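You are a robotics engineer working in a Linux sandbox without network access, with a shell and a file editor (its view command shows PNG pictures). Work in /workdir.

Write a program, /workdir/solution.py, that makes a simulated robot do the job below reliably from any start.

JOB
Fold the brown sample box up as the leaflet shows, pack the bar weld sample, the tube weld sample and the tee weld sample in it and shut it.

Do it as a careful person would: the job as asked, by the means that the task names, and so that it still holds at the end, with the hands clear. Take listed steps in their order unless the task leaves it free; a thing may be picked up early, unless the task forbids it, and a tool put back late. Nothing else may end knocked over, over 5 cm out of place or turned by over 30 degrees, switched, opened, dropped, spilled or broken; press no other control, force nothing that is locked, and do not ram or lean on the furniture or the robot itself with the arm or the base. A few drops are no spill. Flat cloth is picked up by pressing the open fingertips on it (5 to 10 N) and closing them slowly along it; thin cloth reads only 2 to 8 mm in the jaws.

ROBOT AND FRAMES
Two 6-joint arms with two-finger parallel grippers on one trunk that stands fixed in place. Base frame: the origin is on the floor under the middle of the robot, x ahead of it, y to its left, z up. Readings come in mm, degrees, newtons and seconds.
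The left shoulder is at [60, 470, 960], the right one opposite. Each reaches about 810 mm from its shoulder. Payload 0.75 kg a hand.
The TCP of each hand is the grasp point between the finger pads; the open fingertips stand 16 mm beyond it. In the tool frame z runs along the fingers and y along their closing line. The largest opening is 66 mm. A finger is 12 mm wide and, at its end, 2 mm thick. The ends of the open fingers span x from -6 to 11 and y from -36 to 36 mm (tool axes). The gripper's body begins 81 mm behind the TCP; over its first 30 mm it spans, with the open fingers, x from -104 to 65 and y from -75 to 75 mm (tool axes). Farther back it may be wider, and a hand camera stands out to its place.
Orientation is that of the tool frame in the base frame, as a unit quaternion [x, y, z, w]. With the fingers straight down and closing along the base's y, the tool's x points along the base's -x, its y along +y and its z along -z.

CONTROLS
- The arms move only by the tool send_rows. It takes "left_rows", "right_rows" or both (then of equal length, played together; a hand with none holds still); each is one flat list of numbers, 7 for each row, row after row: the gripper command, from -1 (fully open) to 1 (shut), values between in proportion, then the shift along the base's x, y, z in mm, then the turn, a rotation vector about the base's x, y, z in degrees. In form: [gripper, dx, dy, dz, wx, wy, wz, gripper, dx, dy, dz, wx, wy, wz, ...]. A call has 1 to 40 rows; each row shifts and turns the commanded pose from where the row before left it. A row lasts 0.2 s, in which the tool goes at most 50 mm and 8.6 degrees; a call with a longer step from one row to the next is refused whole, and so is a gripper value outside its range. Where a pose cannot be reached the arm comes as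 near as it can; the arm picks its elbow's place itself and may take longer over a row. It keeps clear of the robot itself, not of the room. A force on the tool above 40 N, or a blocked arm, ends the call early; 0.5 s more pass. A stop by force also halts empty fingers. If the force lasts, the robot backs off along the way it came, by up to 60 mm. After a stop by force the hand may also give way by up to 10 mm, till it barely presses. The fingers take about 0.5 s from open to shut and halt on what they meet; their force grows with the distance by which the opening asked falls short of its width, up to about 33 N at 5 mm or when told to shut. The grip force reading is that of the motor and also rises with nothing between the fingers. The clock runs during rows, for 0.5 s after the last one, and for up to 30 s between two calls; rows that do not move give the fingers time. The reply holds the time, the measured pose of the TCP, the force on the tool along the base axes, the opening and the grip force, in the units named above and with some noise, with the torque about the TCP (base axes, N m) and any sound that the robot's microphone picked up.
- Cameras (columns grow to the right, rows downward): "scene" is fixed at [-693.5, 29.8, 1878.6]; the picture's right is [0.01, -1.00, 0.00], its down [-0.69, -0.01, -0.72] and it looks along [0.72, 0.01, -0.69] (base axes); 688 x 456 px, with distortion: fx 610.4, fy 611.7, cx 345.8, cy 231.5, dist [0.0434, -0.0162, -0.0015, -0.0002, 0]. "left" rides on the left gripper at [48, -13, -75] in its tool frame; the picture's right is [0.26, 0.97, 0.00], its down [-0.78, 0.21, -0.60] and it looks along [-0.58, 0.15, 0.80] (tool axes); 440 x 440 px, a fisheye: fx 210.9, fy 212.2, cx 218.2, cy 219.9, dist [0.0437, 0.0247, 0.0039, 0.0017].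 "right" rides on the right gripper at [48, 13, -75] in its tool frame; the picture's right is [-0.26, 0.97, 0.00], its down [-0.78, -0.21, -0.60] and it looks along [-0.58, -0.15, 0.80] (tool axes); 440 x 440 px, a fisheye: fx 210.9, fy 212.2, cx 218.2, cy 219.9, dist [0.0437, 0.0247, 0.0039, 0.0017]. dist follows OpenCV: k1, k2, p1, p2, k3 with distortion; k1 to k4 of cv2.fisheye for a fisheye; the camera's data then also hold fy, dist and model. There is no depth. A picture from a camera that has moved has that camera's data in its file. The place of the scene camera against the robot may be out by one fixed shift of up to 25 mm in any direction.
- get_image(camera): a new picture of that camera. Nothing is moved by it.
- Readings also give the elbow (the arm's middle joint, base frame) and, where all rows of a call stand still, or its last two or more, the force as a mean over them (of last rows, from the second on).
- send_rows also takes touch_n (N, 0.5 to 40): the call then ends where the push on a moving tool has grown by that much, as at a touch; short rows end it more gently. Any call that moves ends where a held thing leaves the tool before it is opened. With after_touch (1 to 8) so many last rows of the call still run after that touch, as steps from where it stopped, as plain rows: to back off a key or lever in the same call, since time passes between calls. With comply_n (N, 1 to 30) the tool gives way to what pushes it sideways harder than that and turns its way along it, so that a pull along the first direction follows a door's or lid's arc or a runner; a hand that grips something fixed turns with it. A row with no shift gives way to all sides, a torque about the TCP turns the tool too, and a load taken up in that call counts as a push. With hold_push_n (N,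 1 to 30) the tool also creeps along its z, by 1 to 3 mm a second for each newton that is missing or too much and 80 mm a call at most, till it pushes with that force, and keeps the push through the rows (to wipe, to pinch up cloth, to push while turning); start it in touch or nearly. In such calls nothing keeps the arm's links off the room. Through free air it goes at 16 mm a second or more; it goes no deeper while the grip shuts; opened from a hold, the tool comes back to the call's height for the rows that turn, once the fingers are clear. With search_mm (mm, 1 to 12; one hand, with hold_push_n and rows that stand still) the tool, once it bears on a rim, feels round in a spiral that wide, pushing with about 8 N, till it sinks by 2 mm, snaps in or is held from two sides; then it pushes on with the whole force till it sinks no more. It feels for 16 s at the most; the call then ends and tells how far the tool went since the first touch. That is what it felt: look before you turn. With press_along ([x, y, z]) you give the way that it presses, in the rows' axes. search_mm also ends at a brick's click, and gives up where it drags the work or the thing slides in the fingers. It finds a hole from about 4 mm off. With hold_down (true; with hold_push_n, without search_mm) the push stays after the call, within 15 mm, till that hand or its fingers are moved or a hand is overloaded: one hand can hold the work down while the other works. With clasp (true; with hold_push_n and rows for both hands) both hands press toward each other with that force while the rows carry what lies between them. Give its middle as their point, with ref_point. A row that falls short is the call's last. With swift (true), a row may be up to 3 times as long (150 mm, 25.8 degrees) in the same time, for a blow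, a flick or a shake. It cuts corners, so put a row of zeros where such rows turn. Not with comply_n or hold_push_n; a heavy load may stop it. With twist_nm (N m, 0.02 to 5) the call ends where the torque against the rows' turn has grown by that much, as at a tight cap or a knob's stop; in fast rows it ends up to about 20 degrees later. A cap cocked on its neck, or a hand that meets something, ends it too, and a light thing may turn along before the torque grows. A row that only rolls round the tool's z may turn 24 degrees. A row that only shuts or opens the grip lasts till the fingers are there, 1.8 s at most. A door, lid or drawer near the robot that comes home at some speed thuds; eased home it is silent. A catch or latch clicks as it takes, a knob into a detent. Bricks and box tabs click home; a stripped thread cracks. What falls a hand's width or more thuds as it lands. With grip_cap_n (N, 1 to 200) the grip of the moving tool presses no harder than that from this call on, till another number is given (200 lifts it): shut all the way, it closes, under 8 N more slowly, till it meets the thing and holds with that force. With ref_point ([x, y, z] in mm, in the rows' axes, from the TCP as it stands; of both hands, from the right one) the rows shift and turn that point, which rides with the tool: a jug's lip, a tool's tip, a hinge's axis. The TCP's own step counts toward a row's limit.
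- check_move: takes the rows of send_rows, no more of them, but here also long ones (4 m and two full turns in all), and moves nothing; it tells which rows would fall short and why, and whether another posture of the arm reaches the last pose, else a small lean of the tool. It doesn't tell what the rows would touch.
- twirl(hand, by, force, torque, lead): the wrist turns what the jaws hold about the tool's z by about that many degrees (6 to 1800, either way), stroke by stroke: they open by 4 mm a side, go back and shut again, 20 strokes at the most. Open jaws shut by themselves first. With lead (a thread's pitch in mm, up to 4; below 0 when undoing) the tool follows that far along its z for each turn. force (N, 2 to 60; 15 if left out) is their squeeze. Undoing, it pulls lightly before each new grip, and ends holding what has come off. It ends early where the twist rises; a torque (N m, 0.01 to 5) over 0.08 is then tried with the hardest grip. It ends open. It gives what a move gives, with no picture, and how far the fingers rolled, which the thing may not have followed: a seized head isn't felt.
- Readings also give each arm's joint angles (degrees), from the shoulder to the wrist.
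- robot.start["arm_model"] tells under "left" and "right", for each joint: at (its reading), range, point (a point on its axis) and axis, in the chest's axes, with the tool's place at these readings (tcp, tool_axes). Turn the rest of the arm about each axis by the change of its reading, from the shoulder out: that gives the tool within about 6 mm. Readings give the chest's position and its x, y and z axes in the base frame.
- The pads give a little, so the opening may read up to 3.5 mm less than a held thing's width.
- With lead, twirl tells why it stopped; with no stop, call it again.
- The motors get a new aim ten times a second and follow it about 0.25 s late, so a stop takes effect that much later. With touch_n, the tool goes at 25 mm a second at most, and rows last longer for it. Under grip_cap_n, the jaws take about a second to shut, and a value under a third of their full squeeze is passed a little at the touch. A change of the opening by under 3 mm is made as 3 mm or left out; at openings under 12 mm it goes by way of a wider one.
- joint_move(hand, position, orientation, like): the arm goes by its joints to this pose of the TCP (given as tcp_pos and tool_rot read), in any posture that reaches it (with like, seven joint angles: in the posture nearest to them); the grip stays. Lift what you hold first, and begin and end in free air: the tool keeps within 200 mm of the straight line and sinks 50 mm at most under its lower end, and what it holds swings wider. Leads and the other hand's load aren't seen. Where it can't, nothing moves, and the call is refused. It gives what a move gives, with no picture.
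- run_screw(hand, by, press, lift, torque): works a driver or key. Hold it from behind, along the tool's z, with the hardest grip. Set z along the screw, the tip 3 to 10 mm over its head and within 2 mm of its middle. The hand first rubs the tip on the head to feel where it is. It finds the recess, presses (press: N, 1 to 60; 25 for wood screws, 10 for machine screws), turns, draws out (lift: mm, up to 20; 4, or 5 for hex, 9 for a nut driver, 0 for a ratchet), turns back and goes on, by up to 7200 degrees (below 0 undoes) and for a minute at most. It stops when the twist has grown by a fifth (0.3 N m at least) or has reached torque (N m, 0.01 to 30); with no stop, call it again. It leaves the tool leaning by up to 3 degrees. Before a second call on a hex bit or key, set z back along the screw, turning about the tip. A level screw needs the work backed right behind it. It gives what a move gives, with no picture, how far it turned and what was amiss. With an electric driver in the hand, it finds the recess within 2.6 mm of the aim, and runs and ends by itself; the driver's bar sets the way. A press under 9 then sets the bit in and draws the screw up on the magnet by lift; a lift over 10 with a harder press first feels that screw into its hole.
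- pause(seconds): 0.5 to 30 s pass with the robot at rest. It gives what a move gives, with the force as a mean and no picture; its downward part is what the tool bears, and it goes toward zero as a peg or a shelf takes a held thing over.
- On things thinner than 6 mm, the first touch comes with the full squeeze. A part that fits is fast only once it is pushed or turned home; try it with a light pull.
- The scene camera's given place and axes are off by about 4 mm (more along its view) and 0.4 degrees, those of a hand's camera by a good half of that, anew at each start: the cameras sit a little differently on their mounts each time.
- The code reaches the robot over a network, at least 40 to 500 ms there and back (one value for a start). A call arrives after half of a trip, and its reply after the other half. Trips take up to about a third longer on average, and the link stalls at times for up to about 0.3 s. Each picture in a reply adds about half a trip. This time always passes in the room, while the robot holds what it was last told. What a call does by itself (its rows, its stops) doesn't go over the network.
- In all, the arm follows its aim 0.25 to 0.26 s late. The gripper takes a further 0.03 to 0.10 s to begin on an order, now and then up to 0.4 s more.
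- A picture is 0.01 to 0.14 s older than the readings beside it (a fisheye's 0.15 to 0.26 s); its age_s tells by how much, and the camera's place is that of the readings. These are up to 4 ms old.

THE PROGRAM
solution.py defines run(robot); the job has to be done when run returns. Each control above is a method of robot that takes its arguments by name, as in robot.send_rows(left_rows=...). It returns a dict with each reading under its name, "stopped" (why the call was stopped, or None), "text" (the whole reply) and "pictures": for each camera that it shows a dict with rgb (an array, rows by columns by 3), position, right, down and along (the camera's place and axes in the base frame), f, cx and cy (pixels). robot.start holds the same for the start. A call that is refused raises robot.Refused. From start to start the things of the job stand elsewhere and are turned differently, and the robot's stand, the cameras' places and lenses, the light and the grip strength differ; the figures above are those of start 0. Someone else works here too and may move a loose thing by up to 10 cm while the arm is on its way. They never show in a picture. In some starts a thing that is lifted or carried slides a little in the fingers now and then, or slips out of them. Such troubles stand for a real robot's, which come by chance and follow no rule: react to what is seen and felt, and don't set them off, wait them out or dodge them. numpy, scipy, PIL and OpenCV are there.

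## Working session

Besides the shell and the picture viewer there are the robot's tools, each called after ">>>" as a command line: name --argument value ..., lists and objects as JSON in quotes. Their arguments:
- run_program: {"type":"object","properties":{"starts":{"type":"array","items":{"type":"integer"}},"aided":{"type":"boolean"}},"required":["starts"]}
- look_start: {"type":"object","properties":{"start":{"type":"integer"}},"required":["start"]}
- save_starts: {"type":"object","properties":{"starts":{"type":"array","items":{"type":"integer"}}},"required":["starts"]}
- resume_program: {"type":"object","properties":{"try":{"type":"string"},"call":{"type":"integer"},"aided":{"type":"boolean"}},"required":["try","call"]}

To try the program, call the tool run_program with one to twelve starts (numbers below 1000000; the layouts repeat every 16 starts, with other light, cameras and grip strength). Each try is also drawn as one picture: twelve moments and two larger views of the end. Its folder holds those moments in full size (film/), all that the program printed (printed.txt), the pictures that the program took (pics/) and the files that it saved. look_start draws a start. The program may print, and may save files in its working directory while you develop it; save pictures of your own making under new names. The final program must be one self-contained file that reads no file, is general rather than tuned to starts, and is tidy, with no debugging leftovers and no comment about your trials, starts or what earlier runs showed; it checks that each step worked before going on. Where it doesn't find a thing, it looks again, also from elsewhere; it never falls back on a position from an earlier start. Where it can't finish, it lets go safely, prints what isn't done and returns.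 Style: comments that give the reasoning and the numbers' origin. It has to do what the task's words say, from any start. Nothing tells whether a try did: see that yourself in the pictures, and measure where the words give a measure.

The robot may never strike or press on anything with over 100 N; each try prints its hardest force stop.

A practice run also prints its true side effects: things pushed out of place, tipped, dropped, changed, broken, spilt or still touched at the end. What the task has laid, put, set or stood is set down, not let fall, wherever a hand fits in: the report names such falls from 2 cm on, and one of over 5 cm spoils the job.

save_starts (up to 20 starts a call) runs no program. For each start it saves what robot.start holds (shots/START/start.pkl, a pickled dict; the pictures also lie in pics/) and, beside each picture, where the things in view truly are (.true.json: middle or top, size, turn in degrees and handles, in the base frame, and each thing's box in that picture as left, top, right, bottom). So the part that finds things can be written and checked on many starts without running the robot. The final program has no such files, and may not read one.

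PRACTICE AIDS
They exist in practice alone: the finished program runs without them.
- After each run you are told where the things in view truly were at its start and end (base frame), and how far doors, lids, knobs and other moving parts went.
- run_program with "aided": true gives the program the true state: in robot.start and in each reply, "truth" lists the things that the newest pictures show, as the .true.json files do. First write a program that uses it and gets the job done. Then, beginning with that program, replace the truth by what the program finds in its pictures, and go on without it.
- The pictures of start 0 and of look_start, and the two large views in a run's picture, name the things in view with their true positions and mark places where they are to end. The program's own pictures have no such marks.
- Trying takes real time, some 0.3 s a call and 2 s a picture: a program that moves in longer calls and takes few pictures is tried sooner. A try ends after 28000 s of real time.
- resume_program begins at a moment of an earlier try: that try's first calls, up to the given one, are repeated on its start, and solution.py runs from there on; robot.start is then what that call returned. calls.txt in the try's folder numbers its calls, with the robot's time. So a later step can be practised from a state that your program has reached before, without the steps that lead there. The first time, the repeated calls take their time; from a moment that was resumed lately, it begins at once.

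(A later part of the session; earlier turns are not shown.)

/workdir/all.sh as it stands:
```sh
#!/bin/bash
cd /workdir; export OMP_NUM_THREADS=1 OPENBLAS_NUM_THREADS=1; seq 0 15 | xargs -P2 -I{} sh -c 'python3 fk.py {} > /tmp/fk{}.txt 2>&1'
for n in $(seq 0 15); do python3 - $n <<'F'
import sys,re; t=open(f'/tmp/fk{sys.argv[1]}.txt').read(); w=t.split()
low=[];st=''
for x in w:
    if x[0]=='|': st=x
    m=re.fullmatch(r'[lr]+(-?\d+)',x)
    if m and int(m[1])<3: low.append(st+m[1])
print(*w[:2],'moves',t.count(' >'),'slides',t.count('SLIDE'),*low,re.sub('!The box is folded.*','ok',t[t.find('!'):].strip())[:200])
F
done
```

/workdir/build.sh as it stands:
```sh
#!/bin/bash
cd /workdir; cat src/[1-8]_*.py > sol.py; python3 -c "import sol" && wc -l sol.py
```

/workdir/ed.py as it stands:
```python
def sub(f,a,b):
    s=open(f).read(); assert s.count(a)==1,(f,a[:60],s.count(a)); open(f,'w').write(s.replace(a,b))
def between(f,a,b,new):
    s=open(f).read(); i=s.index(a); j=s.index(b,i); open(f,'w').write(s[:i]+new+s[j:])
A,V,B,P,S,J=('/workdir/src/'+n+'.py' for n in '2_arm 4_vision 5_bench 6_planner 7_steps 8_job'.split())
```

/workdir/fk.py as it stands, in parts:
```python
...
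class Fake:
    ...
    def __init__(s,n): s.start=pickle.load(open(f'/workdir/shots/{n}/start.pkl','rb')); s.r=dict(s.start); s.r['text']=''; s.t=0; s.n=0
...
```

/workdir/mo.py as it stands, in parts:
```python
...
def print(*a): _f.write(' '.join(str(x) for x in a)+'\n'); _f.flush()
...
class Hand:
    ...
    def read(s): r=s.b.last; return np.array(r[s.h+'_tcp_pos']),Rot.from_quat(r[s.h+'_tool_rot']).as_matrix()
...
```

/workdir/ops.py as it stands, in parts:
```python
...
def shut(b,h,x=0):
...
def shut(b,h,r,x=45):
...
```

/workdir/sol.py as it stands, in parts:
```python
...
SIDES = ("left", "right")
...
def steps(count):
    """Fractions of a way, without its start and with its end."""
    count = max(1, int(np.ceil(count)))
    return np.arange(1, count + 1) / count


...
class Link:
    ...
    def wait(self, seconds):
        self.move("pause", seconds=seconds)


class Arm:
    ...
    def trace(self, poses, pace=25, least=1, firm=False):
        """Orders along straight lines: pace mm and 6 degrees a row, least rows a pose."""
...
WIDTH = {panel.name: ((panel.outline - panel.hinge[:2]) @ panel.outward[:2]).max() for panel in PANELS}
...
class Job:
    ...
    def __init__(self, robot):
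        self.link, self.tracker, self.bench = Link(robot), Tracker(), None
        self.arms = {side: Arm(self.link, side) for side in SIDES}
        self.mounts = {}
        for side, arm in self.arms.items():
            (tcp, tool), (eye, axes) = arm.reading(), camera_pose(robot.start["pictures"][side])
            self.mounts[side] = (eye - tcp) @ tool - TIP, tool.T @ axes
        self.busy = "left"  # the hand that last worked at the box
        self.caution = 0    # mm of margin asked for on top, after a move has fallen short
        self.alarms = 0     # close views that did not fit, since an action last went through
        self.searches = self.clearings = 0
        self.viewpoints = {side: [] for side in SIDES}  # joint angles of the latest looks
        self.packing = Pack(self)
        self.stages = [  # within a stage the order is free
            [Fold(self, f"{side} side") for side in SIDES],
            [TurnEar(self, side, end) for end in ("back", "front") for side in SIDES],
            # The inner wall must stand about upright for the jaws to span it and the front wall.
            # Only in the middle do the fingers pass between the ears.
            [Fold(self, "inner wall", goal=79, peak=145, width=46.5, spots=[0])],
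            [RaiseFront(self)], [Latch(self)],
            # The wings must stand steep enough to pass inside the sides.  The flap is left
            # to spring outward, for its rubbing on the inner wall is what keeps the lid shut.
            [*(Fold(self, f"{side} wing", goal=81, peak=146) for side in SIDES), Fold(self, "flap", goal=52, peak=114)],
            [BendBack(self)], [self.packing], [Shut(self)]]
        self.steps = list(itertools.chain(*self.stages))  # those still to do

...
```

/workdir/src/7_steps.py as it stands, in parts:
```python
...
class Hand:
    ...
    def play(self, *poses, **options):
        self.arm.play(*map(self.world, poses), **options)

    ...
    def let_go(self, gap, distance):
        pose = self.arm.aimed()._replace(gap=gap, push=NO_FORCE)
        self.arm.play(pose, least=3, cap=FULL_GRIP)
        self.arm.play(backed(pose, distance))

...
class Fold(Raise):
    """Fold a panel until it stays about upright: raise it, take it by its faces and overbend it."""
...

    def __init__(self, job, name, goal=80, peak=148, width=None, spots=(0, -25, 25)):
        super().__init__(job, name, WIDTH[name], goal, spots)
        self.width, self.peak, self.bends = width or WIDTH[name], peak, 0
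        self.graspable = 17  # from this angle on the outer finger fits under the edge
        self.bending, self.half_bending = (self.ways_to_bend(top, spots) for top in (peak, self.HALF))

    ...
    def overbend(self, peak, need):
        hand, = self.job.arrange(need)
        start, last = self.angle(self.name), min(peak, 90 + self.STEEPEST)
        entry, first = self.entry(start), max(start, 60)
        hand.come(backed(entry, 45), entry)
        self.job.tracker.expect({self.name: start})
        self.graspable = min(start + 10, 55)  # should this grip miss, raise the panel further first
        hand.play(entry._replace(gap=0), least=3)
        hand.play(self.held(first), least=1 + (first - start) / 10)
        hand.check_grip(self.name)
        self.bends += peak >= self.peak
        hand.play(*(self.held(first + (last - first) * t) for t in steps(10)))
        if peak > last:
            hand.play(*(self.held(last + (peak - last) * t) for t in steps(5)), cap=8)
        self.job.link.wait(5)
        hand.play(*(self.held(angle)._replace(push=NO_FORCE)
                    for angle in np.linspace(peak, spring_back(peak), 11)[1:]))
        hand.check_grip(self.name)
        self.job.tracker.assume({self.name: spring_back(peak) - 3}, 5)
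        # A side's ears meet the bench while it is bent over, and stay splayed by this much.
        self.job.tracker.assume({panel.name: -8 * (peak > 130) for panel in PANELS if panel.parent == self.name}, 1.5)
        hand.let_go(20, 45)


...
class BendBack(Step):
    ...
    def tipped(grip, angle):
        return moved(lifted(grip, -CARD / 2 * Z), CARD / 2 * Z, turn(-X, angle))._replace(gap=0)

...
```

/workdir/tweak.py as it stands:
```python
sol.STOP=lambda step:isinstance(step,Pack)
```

>>> resume_program --try "065_start51" --call 422 --aided true

```text
start 51: the program ran to its end; ended at 959 s after 14 calls; force stops 0; side effects: none; picture: runs/069_start51/film.png
truly, at the start (base frame, mm): brown sample box middle [321.0, 294.0, 741.0], turned 45.0 degrees; bar weld sample middle [582.0, 143.0, 748.0], turned 106.0 degrees; brown sample box inside top [320.0, 296.0, 743.0], turned 45.0 degrees; tube weld sample middle [545.0, 249.0, 750.0], turned 34.0 degrees; tee weld sample middle [452.0, -155.0, 750.0], turned -48.0 degrees; brown sample box right side middle [403.0, 376.0, 741.0], turned to 0.0 degrees (shut 90.0, open 0.0); brown sample box right back ear middle [329.0, 450.0, 741.0], turned to 0.0 degrees (shut 90.0, open 0.0); brown sample box back wall middle [247.0, 369.0, 741.0], turned to -0.0 degrees (shut 90.0, open 0.0); brown sample box right front ear middle [479.0, 300.0, 741.0], turned to -0.0 degrees (shut 90.0, open 0.0); brown sample box right lid wing middle [248.0, 517.0, 741.0], turned to 0.0 degrees (shut 90.0, open 0.0); brown sample box front wall middle [396.0, 219.0, 741.0], turned to -0.0 degrees (shut 90.0, open 0.0); brown sample box lid middle [176.0, 440.0, 741.0], turned to 0.0 degrees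 (shut 90.0, open 0.0); brown sample box left side middle [239.0, 213.0, 741.0], turned to 0.0 degrees (shut 90.0, open 0.0); brown sample box left back ear middle [165.0, 287.0, 741.0], turned to 0.0 degrees (shut 90.0, open 0.0); brown sample box wall top middle [415.0, 200.0, 741.0], turned to -0.0 degrees (shut 90.0, open 0.0); leaflet middle [606.0, 467.0, 873.0], turned -55.0 degrees
truly, at the end (base frame, mm): brown sample box middle [376.0, 104.0, 741.0], turned 2.0 degrees; bar weld sample middle [582.0, 143.0, 748.0], turned 106.0 degrees; brown sample box inside top [376.0, 106.0, 743.0], turned 2.0 degrees; tube weld sample middle [548.0, 251.0, 750.0], turned 34.0 degrees; tee weld sample middle [452.0, -155.0, 750.0], turned -48.0 degrees; brown sample box lid flap middle [366.0, 349.0, 874.0], turned to 65.7 degrees (shut 90.0, open 0.0); brown sample box left lid wing middle [281.0, 278.0, 829.0], turned to 87.8 degrees (shut 90.0, open 0.0); brown sample box lid middle [368.0, 289.0, 812.0], turned to -0.6 degrees (shut 90.0, open 0.0); brown sample box right lid wing middle [456.0, 285.0, 829.0], turned to 87.5 degrees (shut 90.0, open 0.0); brown sample box left back ear middle [308.0, 182.0, 766.0], turned to 85.0 degrees (shut 90.0, open 0.0); brown sample box back wall middle [372.0, 206.0, 755.0], turned to 34.6 degrees (shut 90.0, open 0.0); brown sample box right back ear middle [437.0, 188.0, 766.0], turned to 84.5 degrees (shut 90.0, open 0.0); brown sample box left side middle [284.0, 101.0, 766.0], turned to 89.1 degrees (shut 90.0, open 0.0); brown sample box right side middle [467.0, 108.0, 766.0], turned to 89.1 degrees (shut 90.0, open 0.0); brown sample box wall top middle [379.0, 26.0, 790.0], turned to 81.9 degrees (shut 90.0,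 open 0.0); brown sample box inner wall middle [379.0, 30.0, 767.0], turned to 97.2 degrees (shut 90.0, open 0.0)
truly, parts that move: brown sample box right side turns from 90 (shut) to 0 (open) degrees: 0 at the start, 0 to 89.1 on the way, 89.1 at the end; brown sample box right back ear turns from 90 (shut) to 0 (open) degrees: 0 at the start, 0 to 89.1 on the way, 84.5 at the end; brown sample box back wall turns from 90 (shut) to 0 (open) degrees: -0 at the start, -0 to 83.2 on the way, 34.6 at the end; brown sample box right front ear turns from 90 (shut) to 0 (open) degrees: -0 at the start, -0 to -0 on the way, -0 at the end; brown sample box right lid wing turns from 90 (shut) to 0 (open) degrees: 0 at the start, 0 to 87.5 on the way, 87.5 at the end; brown sample box front wall turns from 90 (shut) to 0 (open) degrees: -0 at the start, -0 to 90.5 on the way, 89.5 at the end; brown sample box lid turns from 90 (shut) to 0 (open) degrees: 0 at the start, -0.6 to 0 on the way, -0.6 at the end; brown sample box left side turns from 90 (shut) to 0 (open) degrees: 0 at the start, 0 to 89.1 on the way, 89.1 at the end
```

```bash
cd /workdir; cut -c1-150 runs/069_start51/trace.txt | grep -v "travel\|view_of" | tail -11
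```

```text
427 trim:360 l e-0,-0,-2 F5,-8,-6 g32.1 
428 act:1938 l e1,-2,-2 F8,-13,1 g8.7 @=381,99,3
429 act:1942 l e2,0,1 F3,-0,8 g9.0 rbe=89 bw=83 lbe=89 @=377,189,2t83
430 act:1943 
431 act:1944 l e-1,1,-2 F-5,12,2 g8.7 rbe=84 bw=35 lbe=85 wt=84 @=377,103,3t3
432 act:1946 l e-3,3,-2 F3,-9,5 g9.6 @=376,104,2
433 let_go:1347 l e-1,2,-2 F1,-2,-4 g25.8 wt=82
434 let_go:1348 l e-0,-0,-0 F6,-11,-3 g25.8 
#   look 436 @376,104,2 e-7,2,1 bw=35(-1)
# stop
# end 436 958s cpu1 rs=89 rbe=84 bw=35 rfe=90 rw=88 fw=90 lid=-1 ls=89 lbe=85 wt=82 lfe=90 iw=97 flap=66 lw=88
```

```bash
cd /workdir; cat > e1.py <<'E'
from ed import *
between(S,'        hand.play(*(self.tipped(grip, self.PEAK * (1 - t)) for t in steps(20)[:-1]))','        hand.let_go(26, 60)','''        hand.play(*(self.tipped(grip, self.PEAK * (1 - t)) for t in steps(20)))
''')
E
python3 e1.py; ./build.sh; (./all.sh > /tmp/all.txt 2>&1 &); awk '/Shut#1/{f=1} f' runs/065_start48/trace.txt | grep -v "travel\|view_of\|trim" | cut -c1-175 | head -40
```

```text
2496 sol.py
# [617] 1180s Shut#1
#  hands [('l', '-35,82,0', 1), ('r', '50,-82,0', -1)] 2
619 come:1313 r e1,-2,-2 F-0,-7,5 g0.0 
622 swing_and_tuck:2021 r e-1,-1,-0 F-1,-11,23 g0.0 
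624 come:1313 l e-1,3,-3 F2,1,3 g66.0 
627 swing_and_tuck:2024 l e9,19,32 F-2,6,30 g66.0 lid=42 lw=79 bar=416,44,751,56
628 swing_and_tuck:2028 l e10,11,35 F-15,5,25 g54.9 flap=86 iw=93
629 swing_and_tuck:2029 l e13,33,67 F10,-3,8 g44.1 stopped in row 4 (left hand): the force on the tool passed its limit at 40 N (th lid=37 wt=85 flap=114 @=415,42,-33 bar=417,
# ! 629 To shut the lid: stopped in row 4 (left hand): the force on the tool passed its limit at 40 N (the readings are from after the stop); the commanded pose is now the mea
630 withdraw:2248 l e1,-8,-2 F0,1,-4 g62.4 flap=66
631 withdraw:2249 l e-0,-15,10 F-21,11,-5 g62.1 bw=41 @=414,42,-33
632 withdraw:2248 r e-0,4,9 F-0,-3,4 g17.4 tub=375,62,753,-124
633 withdraw:2249 r e-2,3,11 F-0,8,-8 g18.0 lid=18 tub=375,62,753,-125
634 regain_command:257 
#   look 636 @414,42,-33 e-1,6,-0 bw=41(+3) lid=18(-4)
# [636] 1214s Shut#2
#  hands [('l', '-35,82,0', 1), ('r', '50,-82,0', -1)] 4
637 regain_command:257 
639 come:1313 r e2,-3,-1 F-1,-8,4 g0.0 
641 swing_and_tuck:2021 r e-2,-1,1 F-1,-10,20 g0.0 
643 come:1313 l e1,2,-1 F3,1,4 g66.0 
646 swing_and_tuck:2024 l e7,19,28 F-5,8,31 g66.0 lid=42 bar=418,41,751,57 tee=456,15,753,-123
647 swing_and_tuck:2028 l e8,11,30 F-18,5,25 g55.8 flap=90 tub=376,63,753,-124
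648 swing_and_tuck:2029 l e16,44,45 F5,-2,5 g36.0 stopped in row 6 (left hand): the held thing left the tool; the commanded pose i lw=77 flap=141 bar=418,40,751,57 tub=376,62,
649 swing_and_tuck:2029 r e-1,1,1 F-0,-6,13 g0.0 flap=139
650 swing_and_tuck:2029 l e20,44,42 F10,-6,-1 g45.3 stopped in row 6 (left hand): the force on the tool passed its limit at 40 N (th lid=40 flap=127 @=416,40,-33 bar=418,39,75
# ! 650 To shut the lid: stopped in row 6 (left hand): the force on the tool passed its limit at 40 N (the readings are from after the stop); the commanded pose is now the mea
651 withdraw:2248 l e3,1,2 F-8,5,-2 g63.6 lid=33 flap=78 @=415,38,-33 bar=418,37,751,57 tub=376,58,753,-124 tee=456,11,753,-123
652 withdraw:2249 l e2,-1,9 F-20,12,-1 g63.3 lbe=89 bar=418,36,751,57
653 withdraw:2248 r e-0,4,9 F-0,-2,2 g17.1 lid=31 bar=418,37,751,57
654 withdraw:2249 r e-1,11,9 F0,9,-6 g18.0 @=415,37,-33 bar=418,36,751,57 tub=375,58,753,-124 tee=456,10,753,-123
655 regain_command:257 bw=83
#   look 657 @415,37,-33 e-4,4,0 bw=83(-37) lid=32(-12) flap=78(-11)
# [657] 1249s Shut#3
#  hands [('l', '-35,82,0', 1), ('r', '50,-82,0', 1)] 4
658 regain_command:257 
660 come:1313 r e1,-3,-1 F-1,-8,5 g0.0 bw=45 lbe=86
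663 swing_and_tuck:2021 r e-1,-0,0 F-1,-11,22 g0.0 
665 come:1313 l e0,-0,-0 F2,1,4 g66.0 
666 swing_and_tuck:2024 l e9,20,30 F-10,8,29 g66.0 lid=42 tee=456,11,753,-123
```

```bash
cd /workdir; for r in runs/06[45]_start*; do echo -n "$(basename $r | cut -c10-): "; python3 - $r <<'E'
import sys,re
t=open(sys.argv[1]+'/trace.txt').read()
i=t.find('Shut#1')
if i<0: print(); sys.exit()
pre=t[:i]; last=lambda k,s:(re.findall(r' '+k+r'=(-?\d+)',s) or ['?'])[-1]
L=[l for l in t[i:].split('\n')]
h=[l for l in L if 'hands' in l][0].split()[-1]
sw=[l for l in L if 'swing_and_tuck' in l]
j=t.find('Shut#2'); s=t[i:j if j>0 else None]
P=re.findall(r'@=(\S+)',t[:i+s.find('swing_and_tuck')])[-1]
print('lw',last('lw',pre),'rw',last('rw',pre),'ls',last('ls',pre),'rs',last('rs',pre),'fl',last('flap',pre),'m',h,P,'>',re.findall(r'@=(\S+)',t)[-1],'|',' '.join(sw[1].split()[2:5]),'| n',t.count('Shut#'))
E
done
```

```text
32: 
33: lw 87 rw 88 ls 89 rs 89 fl 65 m 25 330,95,-3 > 340,59,-22 | l e-1,-1,-1 F1,-1,5 | n 1
35: lw 86 rw 86 ls 89 rs 89 fl 65 m 33 364,114,-6 > 365,115,-6 | l e0,-0,1 F2,-1,5 | n 1
36: lw 88 rw 87 ls 88 rs 90 fl 66 m 29 367,81,-19 > 367,82,-19 | l e0,-1,-2 F2,-0,4 | n 1
38: lw 86 rw 88 ls 89 rs 90 fl 65 m 18 370,75,-15 > 370,75,-15 | l e0,-0,1 F0,-0,5 | n 1
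41: lw 88 rw 88 ls 91 rs 90 fl 66 m 27 360,112,-20 > 360,112,-20 | l e2,-1,2 F3,-1,5 | n 1
42: lw 87 rw 88 ls 89 rs 88 fl 66 m 14 383,115,3 > 384,115,3 | l e4,4,16 F2,-2,23 | n 1
43: lw 86 rw 86 ls 88 rs 89 fl 65 m 23 371,80,-17 > 371,81,-17 | l e2,-2,12 F0,-1,16 | n 1
44: lw 85 rw 86 ls 89 rs 89 fl 66 m 20 376,72,-19 > 376,73,-19 | l e1,-0,-1 F2,-1,6 | n 1
45: lw 88 rw 88 ls 90 rs 88 fl 65 m 19 376,76,-20 > 384,92,-21 | l e1,1,4 F1,-0,4 | n 1
46: lw 88 rw 88 ls 89 rs 89 fl 65 m 33 336,176,0 > 310,126,21 | l e1,-1,1 F2,1,4 | n 4
47: lw 86 rw 87 ls 89 rs 89 fl 66 m 8 374,76,-13 > 375,76,-13 | l e-0,2,15 F1,-1,23 | n 1
48: lw 83 rw 91 ls 89 rs 89 fl 65 m 2 413,45,-34 > 356,92,-17 | l e9,19,32 F-2,6,30 | n 4
49: lw 85 rw 87 ls 88 rs 89 fl 66 m 10 341,67,-10 > 346,75,-14 | l e-1,2,17 F1,-2,27 | n 1
50: lw 86 rw 90 ls 88 rs 88 fl 66 m 16 417,71,-26 > 426,83,-26 | l e1,-1,2 F2,-0,5 | n 1
51: 
52: 
53: lw 86 rw 85 ls 90 rs 88 fl 66 m 24 362,95,-9 > 363,96,-10 | l e-2,-3,1 F3,-1,5 | n 1
54: lw 86 rw 88 ls 89 rs 89 fl 65 m 26 357,67,-23 > 353,67,-20 | l e-7,-4,-1 F1,-0,6 | n 1
55: lw 86 rw 88 ls 90 rs 90 fl 66 m 14 407,57,-27 > 407,58,-27 | l e1,1,4 F2,0,5 | n 1
56: lw 86 rw 87 ls 90 rs 88 fl 65 m 12 434,79,-24 > 435,80,-25 | l e-0,0,11 F3,-3,15 | n 1
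58: lw 87 rw 88 ls 89 rs 89 fl 66 m 12 400,118,0 > 401,119,0 | l e1,-1,-2 F2,-1,6 | n 1
59: lw 87 rw 88 ls 89 rs 89 fl 66 m 33 330,117,0 > 330,118,0 | l e-2,0,3 F1,-1,4 | n 1
62: lw 88 rw 88 ls 89 rs 89 fl 65 m 44 350,195,4 > 351,197,4 | l e-0,-0,1 F1,1,5 | n 1
```

```bash
cd /workdir; for r in 064_start42 064_start43 064_start47 065_start49 065_start56 065_start62 064_start33 065_start50; do echo == $r; awk '/Shut#1/{f=1} f' runs/$r/trace.txt | grep "hands\|swing_and" | sed -e 's/swing_and_tuck://; s/ \(bar\|tee\|tub\)=[^ ]*//g' | cut -c1-110 | sed -n '1p;3,9p'; done
```

```text
== 064_start42
#  hands [('l', '-35,82,0', 1), ('r', '50,-82,0', 1)] 14
575 2012 l e4,4,16 F2,-2,23 g66.5 lid=52 flap=61
576 2016 l e4,3,3 F-2,3,5 g38.9 lid=67 flap=125
577 2017 l e4,3,1 F-8,13,3 g38.6 lid=82 flap=129 @=384,116,3
578 2021 l e4,3,0 F8,-12,-1 g59.8 flap=95
579 2022 r e2,0,0 F9,6,-8 g0.0 
== 064_start43
#  hands [('l', '-35,82,0', 1), ('r', '50,-82,0', 1)] 23
564 2012 l e2,-2,12 F0,-1,16 g66.2 lid=57 flap=60 @=371,81,-17
565 2016 l e1,-1,1 F-8,4,2 g38.5 lid=70 flap=120
566 2017 l e1,1,2 F-9,7,2 g38.5 lid=82 flap=126
567 2021 l e3,1,1 F10,-8,-3 g60.5 lid=84 rw=88 lw=88 flap=94
568 2022 r e0,0,-1 F3,7,-9 g0.0 
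== 064_start47
#  hands [('l', '-35,82,0', 1), ('r', '50,-82,0', 1)] 8
521 2012 l e-0,2,15 F1,-1,23 g66.3 lid=54 flap=60
522 2016 l e-1,1,1 F-8,6,3 g39.1 lid=70 flap=122 rfe=91
523 2017 l e-1,3,-0 F-11,10,3 g37.7 lid=83 flap=132 @=375,76,-13
524 2021 l e-0,3,-0 F11,-11,-3 g59.5 flap=94
525 2022 r e4,2,-0 F5,7,-8 g0.0 lbe=90
== 065_start49
#  hands [('l', '-35,82,0', 1), ('r', '50,-82,0', 1)] 10
562 2024 l e-1,2,17 F1,-2,27 g66.4 lid=53 flap=60
563 2028 l e-1,-4,18 F-6,-0,19 g60.7 lid=62 flap=76 @=341,68,-10
564 2029 l e-1,-8,18 F-3,-2,18 g59.8 lid=73 flap=79 @=342,69,-10
565 2032 l e-1,1,17 F3,-7,16 g66.0 lid=58 flap=61
566 2028 l e-1,-5,17 F-4,-0,19 g60.7 lid=63 flap=77 @=342,70,-10
567 2029 l e-1,-7,19 F-3,-2,19 g58.5 lid=72 flap=82
568 2032 l e-1,-1,-1 F8,-12,-1 g44.4 lid=70 flap=84 @=342,70,-11
== 065_start56
#  hands [('l', '-35,82,0', 1), ('r', '50,-82,0', 1)] 12
536 2024 l e-0,0,11 F3,-3,15 g66.1 lid=58 flap=60
537 2028 l e0,-1,2 F-10,2,3 g38.1 lw=88 lid=72 flap=115
538 2029 l e1,1,0 F-5,0,4 g38.1 lid=84 flap=120 @=435,80,-25
539 2033 l e2,4,2 F13,-7,-2 g60.9 lid=86 flap=91
540 2035 l e-1,9,-5 F7,-2,8 g65.1 wt=84 rs=90 lid=92 flap=88
541 2037 r e-1,3,-3 F3,7,-7 g0.0 
542 2038 l e3,5,-0 F1,-0,-4 g65.1 
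== 065_start62
#  hands [('l', '35,82,0', 1), ('r', '-50,-82,0', -1)] 44
537 2024 l e-0,-0,1 F1,1,5 g65.6 lid=61 @=351,196,4
538 2028 l e-1,0,-0 F-6,4,4 g39.0 lid=70 flap=121 @=351,197,4
539 2029 l e-1,1,-1 F-5,6,3 g39.0 lid=83 flap=125
540 2033 l e-1,-0,-1 F8,-9,-3 g61.1 lid=85 flap=93
541 2035 l e-3,9,-6 F3,-3,8 g64.3 lid=92 flap=88
542 2037 r e1,-0,-4 F7,8,-8 g0.0
543 2038 l e1,2,-5 F1,-0,-4 g64.0 
== 064_start33
#  hands [('l', '-35,82,0', 1), ('r', '50,-82,0', 1)] 25
564 2012 l e-1,-1,-1 F1,-1,5 g66.0 lid=63
565 2016 l e-1,-1,-0 F-5,5,2 g38.2 lid=72 flap=122
566 2017 l e-1,0,-2 F-3,5,2 g38.2 lid=84 flap=124 @=330,96,-3
567 2021 l e-1,0,-1 F6,-10,-2 g60.6 lid=86 flap=93
568 2022 r e1,0,-8 F6,7,-12 g0.0 lid=91 @=341,50,-22t10
== 065_start50
#  hands [('l', '-35,82,0', 1), ('r', '50,-82,0', 1)] 16
507 2024 l e1,-1,2 F2,-0,5 g66.0 lid=62 @=417,72,-26
508 2028 l e2,7,0 F-12,6,1 g38.6 lid=72 flap=98 @=426,84,-27
509 2029 l e2,5,-1 F-14,8,2 g38.6 lw=88 lid=84 flap=94 @=427,85,-27
510 2033 l e3,1,1 F13,-8,-2 g60.5 lid=87 flap=91 @=426,83,-26
511 2035 l e-2,8,-6 F3,-1,5 g66.0 ls=90 rs=90 lid=94 flap=86
512 2037 r e0,1,-0 F2,7,-7 g0.0 
513 2038 l e2,4,-2 F1,-0,-5 g66.0 
```

```bash
cd /workdir; python3 - <<'E'
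import glob,re
for f in sorted(glob.glob('runs/06[45]_start*/trace.txt'))+sorted(glob.glob('runs/055*/trace.txt')):
    t=open(f).read(); out=[]
    for m in re.finditer(r'\] \d+s ([lr]w)#\d+(.*?)(?=# \[)',t,re.S):
        n,b=m[1],m[2]
        if 'overbend' not in b: continue
        pk=max([int(x) for x in re.findall(r' '+n+r'=(\d+)(?![\d(])',b)]+[0]); lk=re.findall(r'look.* '+n+r'=(-?\d+\([-+]\d+\))',b)
        out.append(f'{pk}>{lk[-1] if lk else "?"}')
    print(f[5:16].replace('_start',':'),*out,end=' | ')
E
cat /tmp/all.txt
```

```text
064:32 152>87(-2) 154>87(-1) | 064:33 152>87(-1) 151>88(-1) | 064:35 154>86(-1) 156>86(-0) | 064:36 154>88(-1) 154>87(-0) | 064:38 153>86(-1) 155>88(-1) | 064:41 154>88(-1) 157>88(-1) | 064:42 152>87(-1) 156>88(-1) | 064:43 160>86(-0) 155>86(-1) | 064:44 156>85(-1) 151>86(-0) | 064:45 152>88(-1) 156>88(-0) | 064:46 155>88(-1) 152>88(-0) | 064:47 154>86(-2) 153>87(-1) | 065:48 154>83(-1) 20>11(-2) 161>91(-1) | 065:49 156>85(-1) 154>87(-1) | 065:50 152>86(-1) 162>90(-1) | 065:51 156>88(-3) 160>88(-1) | 065:52 149>88(-1) 161>86(-0) | 065:53 153>86(-1) 145>86(-1) | 065:54 153>86(-1) 154>88(-1) | 065:55 160>86(-1) 157>88(-1) | 065:56 155>86(+0) 154>87(-1) | 065:58 159>87(-1) 155>88(-0) | 065:59 155>87(-1) 156>88(-1) | 065:62 160>88(-1) 155>88(+0) | 055:2/ 152>84(-2) 155>86(-1) | 
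```

```bash
cd /workdir; sleep 200; cat /tmp/all.txt; sed -n 1,60p fk.py | cut -c1-220
```

```text
0 928s moves 11 slides 2 |rs2 |B2 |B2 !To fold up the back wall: the jaws did not get the front wall; looking again. l2 !To fold up the back wall: the jaws did not get the front wall; looking again. l3 !To fold up the back wall: the jaws 
1 801s moves 7 slides 0 !To fold up the back wall: the jaws did not get the front wall; looking again. l36 !To fold up the back wall: the jaws did not get the front wall; looking again. l35 !To fold up the back wall: the jaw
2 817s moves 7 slides 0 |ls2 !To fold up the back wall: the jaws did not get the front wall; looking again. l3 !To fold up the back wall: the jaws did not get the front wall; looking again. >l(374,125,-1) l41 !To fold up the back
3 852s moves 9 slides 0 !To fold up the back wall: the jaws did not get the front wall; looking again. l17 !To fold up the back wall: the jaws did not get the front wall; looking again. l12 !To fold up the back wall: the jaw
4 775s moves 5 slides 0 |B2 |B2 !To fold up the back wall: the jaws did not get the front wall; looking again. l11 !To fold up the back wall: the jaws did not get the front wall; looking again. l9 !To fold up the back wall: the jaws
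5 848s moves 9 slides 0 !To fold up the back wall: the jaws did not get the front wall; looking again. l39 !To fold up the back wall: the jaws did not get the front wall; looking again. l36 !To fold up the back wall: the jaw
6 850s moves 9 slides 0 !To fold up the back wall: the jaws did not get the front wall; looking again. l29 !To fold up the back wall: the jaws did not get the front wall; looking again. l24 !To fold up the back wall: the jaw
7 815s moves 8 slides 0 !To fold up the back wall: the jaws did not get the front wall; looking again. l20 !To fold up the back wall: the jaws did not get the front wall; looking again. l21 !To fold up the back wall: the jaw
8 805s moves 7 slides 0 !To fold up the back wall: the jaws did not get the front wall; looking again. l6 !To fold up the back wall: the jaws did not get the front wall; looking again. >l(368,133,-4) l44 !To fold up the back
9 798s moves 7 slides 0 !To fold up the back wall: the jaws did not get the front wall; looking again. l10 !To fold up the back wall: the jaws did not get the front wall; looking again. l4 !To fold up the back wall: the jaws
10 898s moves 11 slides 1 |B2 !To fold up the back wall: the jaws did not get the front wall; looking again. l7 !To fold up the back wall: the jaws did not get the front wall; looking again. l7 !To fold up the back wall: the jaws 
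11 840s moves 9 slides 0 |B2 !To fold up the back wall: the jaws did not get the front wall; looking again. l2 !To fold up the back wall: the jaws did not get the front wall; looking again. l3 !To fold up the back wall: the jaws 
12 810s moves 7 slides 0 |lbe2 |B2 |B2 !To fold up the back wall: the jaws did not get the front wall; looking again. l7 !To fold up the back wall: the jaws did not get the front wall; looking again. l7 !To fold up the back wall: the jaws 
13 841s moves 9 slides 0 !To fold up the back wall: the jaws did not get the front wall; looking again. l34 !To fold up the back wall: the jaws did not get the front wall; looking again. l31 !To fold up the back wall: the jaw
14 823s moves 8 slides 0 !To fold up the back wall: the jaws did not get the front wall; looking again. >l(390,117,4) l29 !To fold up the back wall: the jaws did not get the front wall; looking again. l33 !To fold up the back
15 834s moves 9 slides 0 !To fold up the back wall: the jaws did not get the front wall; looking again. l54 !To fold up the back wall: the jaws did not get the front wall; looking again. l51 !To fold up the back wall: the jaw
"""dry run of planner and steps on saved bench maps (dev only)"""
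import sys,traceback,os; from tv import *; import sol
def truth(s):
    T={}
    for f in glob.glob(f'/workdir/shots/{s}/pics/*.true.json'):
        for t in json.load(open(f))['things']: T[t['name']]=t
    return T
class Fake:
    class Refused(Exception): pass
    def __init__(s,n): s.start=pickle.load(open(f'/workdir/shots/{n}/start.pkl','rb')); s.r=dict(s.start); s.r['text']=''; s.t=0; s.n=0
    def rep(s,dt): s.t+=dt+.3; s.n+=1; return dict(s.r)
    def joint_move(s,hand,position,orientation,like): return s.rep(1)
    def pause(s,seconds): return s.rep(seconds)
    def send_rows(s,grip_cap_n=None,**kw):
        (k,rows),=kw.items(); h=k[:-5]; rows=np.reshape(rows,(-1,7)); assert len(rows)<=40 and norm(rows[:,1:4]).max()<=50 and norm(rows[:,4:]).max()<=8.6
        p=vec(*s.r[h+'_tcp_pos']); R=Rotation.from_quat(s.r[h+'_tool_rot']).as_matrix()
        for r in rows: p=p+r[1:4]; R=turn_by(r[4:])@R
        s.r[h+'_tcp_pos']=p; s.r[h+'_tool_rot']=Rotation.from_matrix(R).as_quat(); s.r[h+'_finger_gap']=max(33*(1-r[0]),s.grip); return s.rep(.5+.2*len(rows))
    grip=2
_p=Raise.pinch
def pinch(s,*a,**k):
    rb=s.job.link.robot; g=rb.grip; rb.grip=s.span
    try: _p(s,*a,**k)
    finally: rb.grip=g
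Raise.pinch=pinch
def dry(n,verbose=True,seed=0):
    rng=np.random.default_rng(seed); rb=Fake(n); j=Job(rb); T=truth(n); b=T['brown sample box']; j.tracker.mean[PLACE]=*b['centre'][:2],b['yaw']; log=[]
    j.bench=Bench.__new__(Bench); j.bench.tracker=j.tracker; j.bench.inside,j.bench.standing=pickle.load(open(f'/workdir/maps/{n}.pkl','rb'))
    j.bench.inside=j.bench.inside-25*(n in (0,3,4,6,10,11,14))
    j.bench.set_samples([Sample(vec(*t['centre'][:2]),t['yaw'],t['size'][0]+6,t['size'][1]+8) for k,t in T.items() if 'weld' in k])
    j.survey=lambda:[j.park(a) for a in j.arms.values()]+[j.choose_first_side()]; j.confirm=lambda a:None; j.picture=lambda a:None; j.bench.spot_samples=lambda v:j.bench.samples; j.samples_in_tray=lambda:[]
    def look(afresh=False): j.view_of(j.arms[j.busy]); j.tracker.outcomes=[{}]; j.tracker.mean[PLACE]+=rng.normal(size=3)*(3,3,.7)
    Shut.check=lambda s:setattr(s,'seen_shut',True); SS=sol.set_aside; SL=sol.slide_sample; sol.slide_sample=lambda *a:(log.append('DRAG'),SL(*a)); j.bench.bare_spots=lambda *a:False
    def ss(job,sample,swept):
        old=[tuple(x.centre) for x in job.bench.samples]; g=rb.grip; rb.grip=10; SS(job,sample,swept); rb.grip=g; new=[x.centre for x in job.bench.samples if tuple(x.centre) not in old][0]; log.append(f'SLIDE{job.busy[0]
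    sol.set_aside=ss
    j.look=look; Hand.check_grip=lambda s,w:None; Arm.trim=lambda s,t=0:None; Arm.error=lambda s:np.zeros(3); fs=Job.attempt; j.search=lambda n:None; P=Planner.first_leg; A=Job.arrange
    def leg(s,goal):
        g,p=P(s,goal); log.append(f'>{g.side[0]}({p[-1][0]:.0f},{p[-1][1]:.0f},{p[-1][2]:.0f})'); return g,p
    def arrange(need,park=True):
        hs=A(j,need,park); log.append(''.join(h.arm.side[0] for h in hs[:1 if not park else 2])+f'{j.margins(need).max():.0f}'); return hs
    def step(st):
        rb.grip=10 if isinstance(st,(Latch,Pack)) else 2; log.append('')==0 or getattr(j,'last',0) is st or setattr(j,'last',st) or log.append('|'+''.join(w[0] for w in getattr(st,'name',type(st).__name__).split())); fs(
    Planner.first_leg=leg; j.attempt=step; j.arrange=arrange; sol.print=lambda s:log.append('!'+s[:110]); t0=time.time()
    try: j.run()
    except Exception: log.append(traceback.format_exc()[-330:])
    sol.set_aside=SS; sol.slide_sample=SL; Planner.first_leg=P; print(n,f'{rb.t:.0f}s {rb.n}c cpu{time.time()-t0:.0f}',' '.join(filter(None,log))); return j
if __name__=='__main__':
    for n in sys.argv[1:]: dry(int(n))
```

```bash
cd /workdir; sed -i 's/isinstance(st,(Latch,Pack))/isinstance(st,(Latch,Pack,BendBack))/' fk.py; cat > e1.py <<'E'
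from ed import *
sub(S,'''    def __init__(self, job, name, goal=80, peak=148, width=None, spots=(0, -25, 25)):
        super().__init__(job, name, WIDTH[name], goal, spots)
        self.width, self.peak, self.bends = width or WIDTH[name], peak, 0''','''    def __init__(self, job, name, goal=80, peak=148, dwell=5, width=None, spots=(0, -25, 25)):
        super().__init__(job, name, WIDTH[name], goal, spots)
        self.width, self.peak, self.dwell, self.bends = width or WIDTH[name], peak, dwell, 0''')
sub(S,'''cap=8)
        self.job.link.wait(5)''','''cap=8)
        self.job.link.wait(self.dwell)''')
sub(J,'''            # The wings must stand steep enough to pass inside the sides.  The flap is left
            # to spring outward, for its rubbing on the inner wall is what keeps the lid shut.
            [*(Fold(self, f"{side} wing", goal=81, peak=146) for side in SIDES), Fold(self, "flap", goal=52, peak=114)],''',
'''            # A wing that is 3 degrees short of upright lands on the side's top edge.  The flap is left
            # to spring outward, for its rubbing on the inner wall is what keeps the lid shut.
            [*(Fold(self, f"{side} wing", goal=87.5, peak=149, dwell=14) for side in SIDES),
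             Fold(self, "flap", goal=52, peak=114)],''')
E
python3 e1.py; ./build.sh; rm tweak.py; ./all.sh
```

```text
2497 sol.py
0 1111s moves 11 slides 2 |rs2 ok
1 995s moves 7 slides 0 ok
2 996s moves 7 slides 0 |ls2 ok
3 1040s moves 9 slides 0 ok
4 991s moves 6 slides 0 ok
5 1044s moves 10 slides 0 |P2 ok
6 1037s moves 9 slides 0 ok
7 1009s moves 9 slides 0 ok
8 983s moves 7 slides 0 |P1 ok
9 1002s moves 8 slides 0 ok
10 1137s moves 13 slides 1 ok
11 1019s moves 8 slides 0 ok
12 1033s moves 9 slides 0 |lbe2 ok
13 1042s moves 10 slides 0 ok
14 1011s moves 8 slides 0 ok
15 1030s moves 10 slides 0 ok
```

```bash
cd /workdir; cp sol.py old/sol_070.py; cat solution.py
```

```text
import sys; sys.path.insert(0,'/workdir')
def run(robot):
    import dv; dv.run(robot)
```

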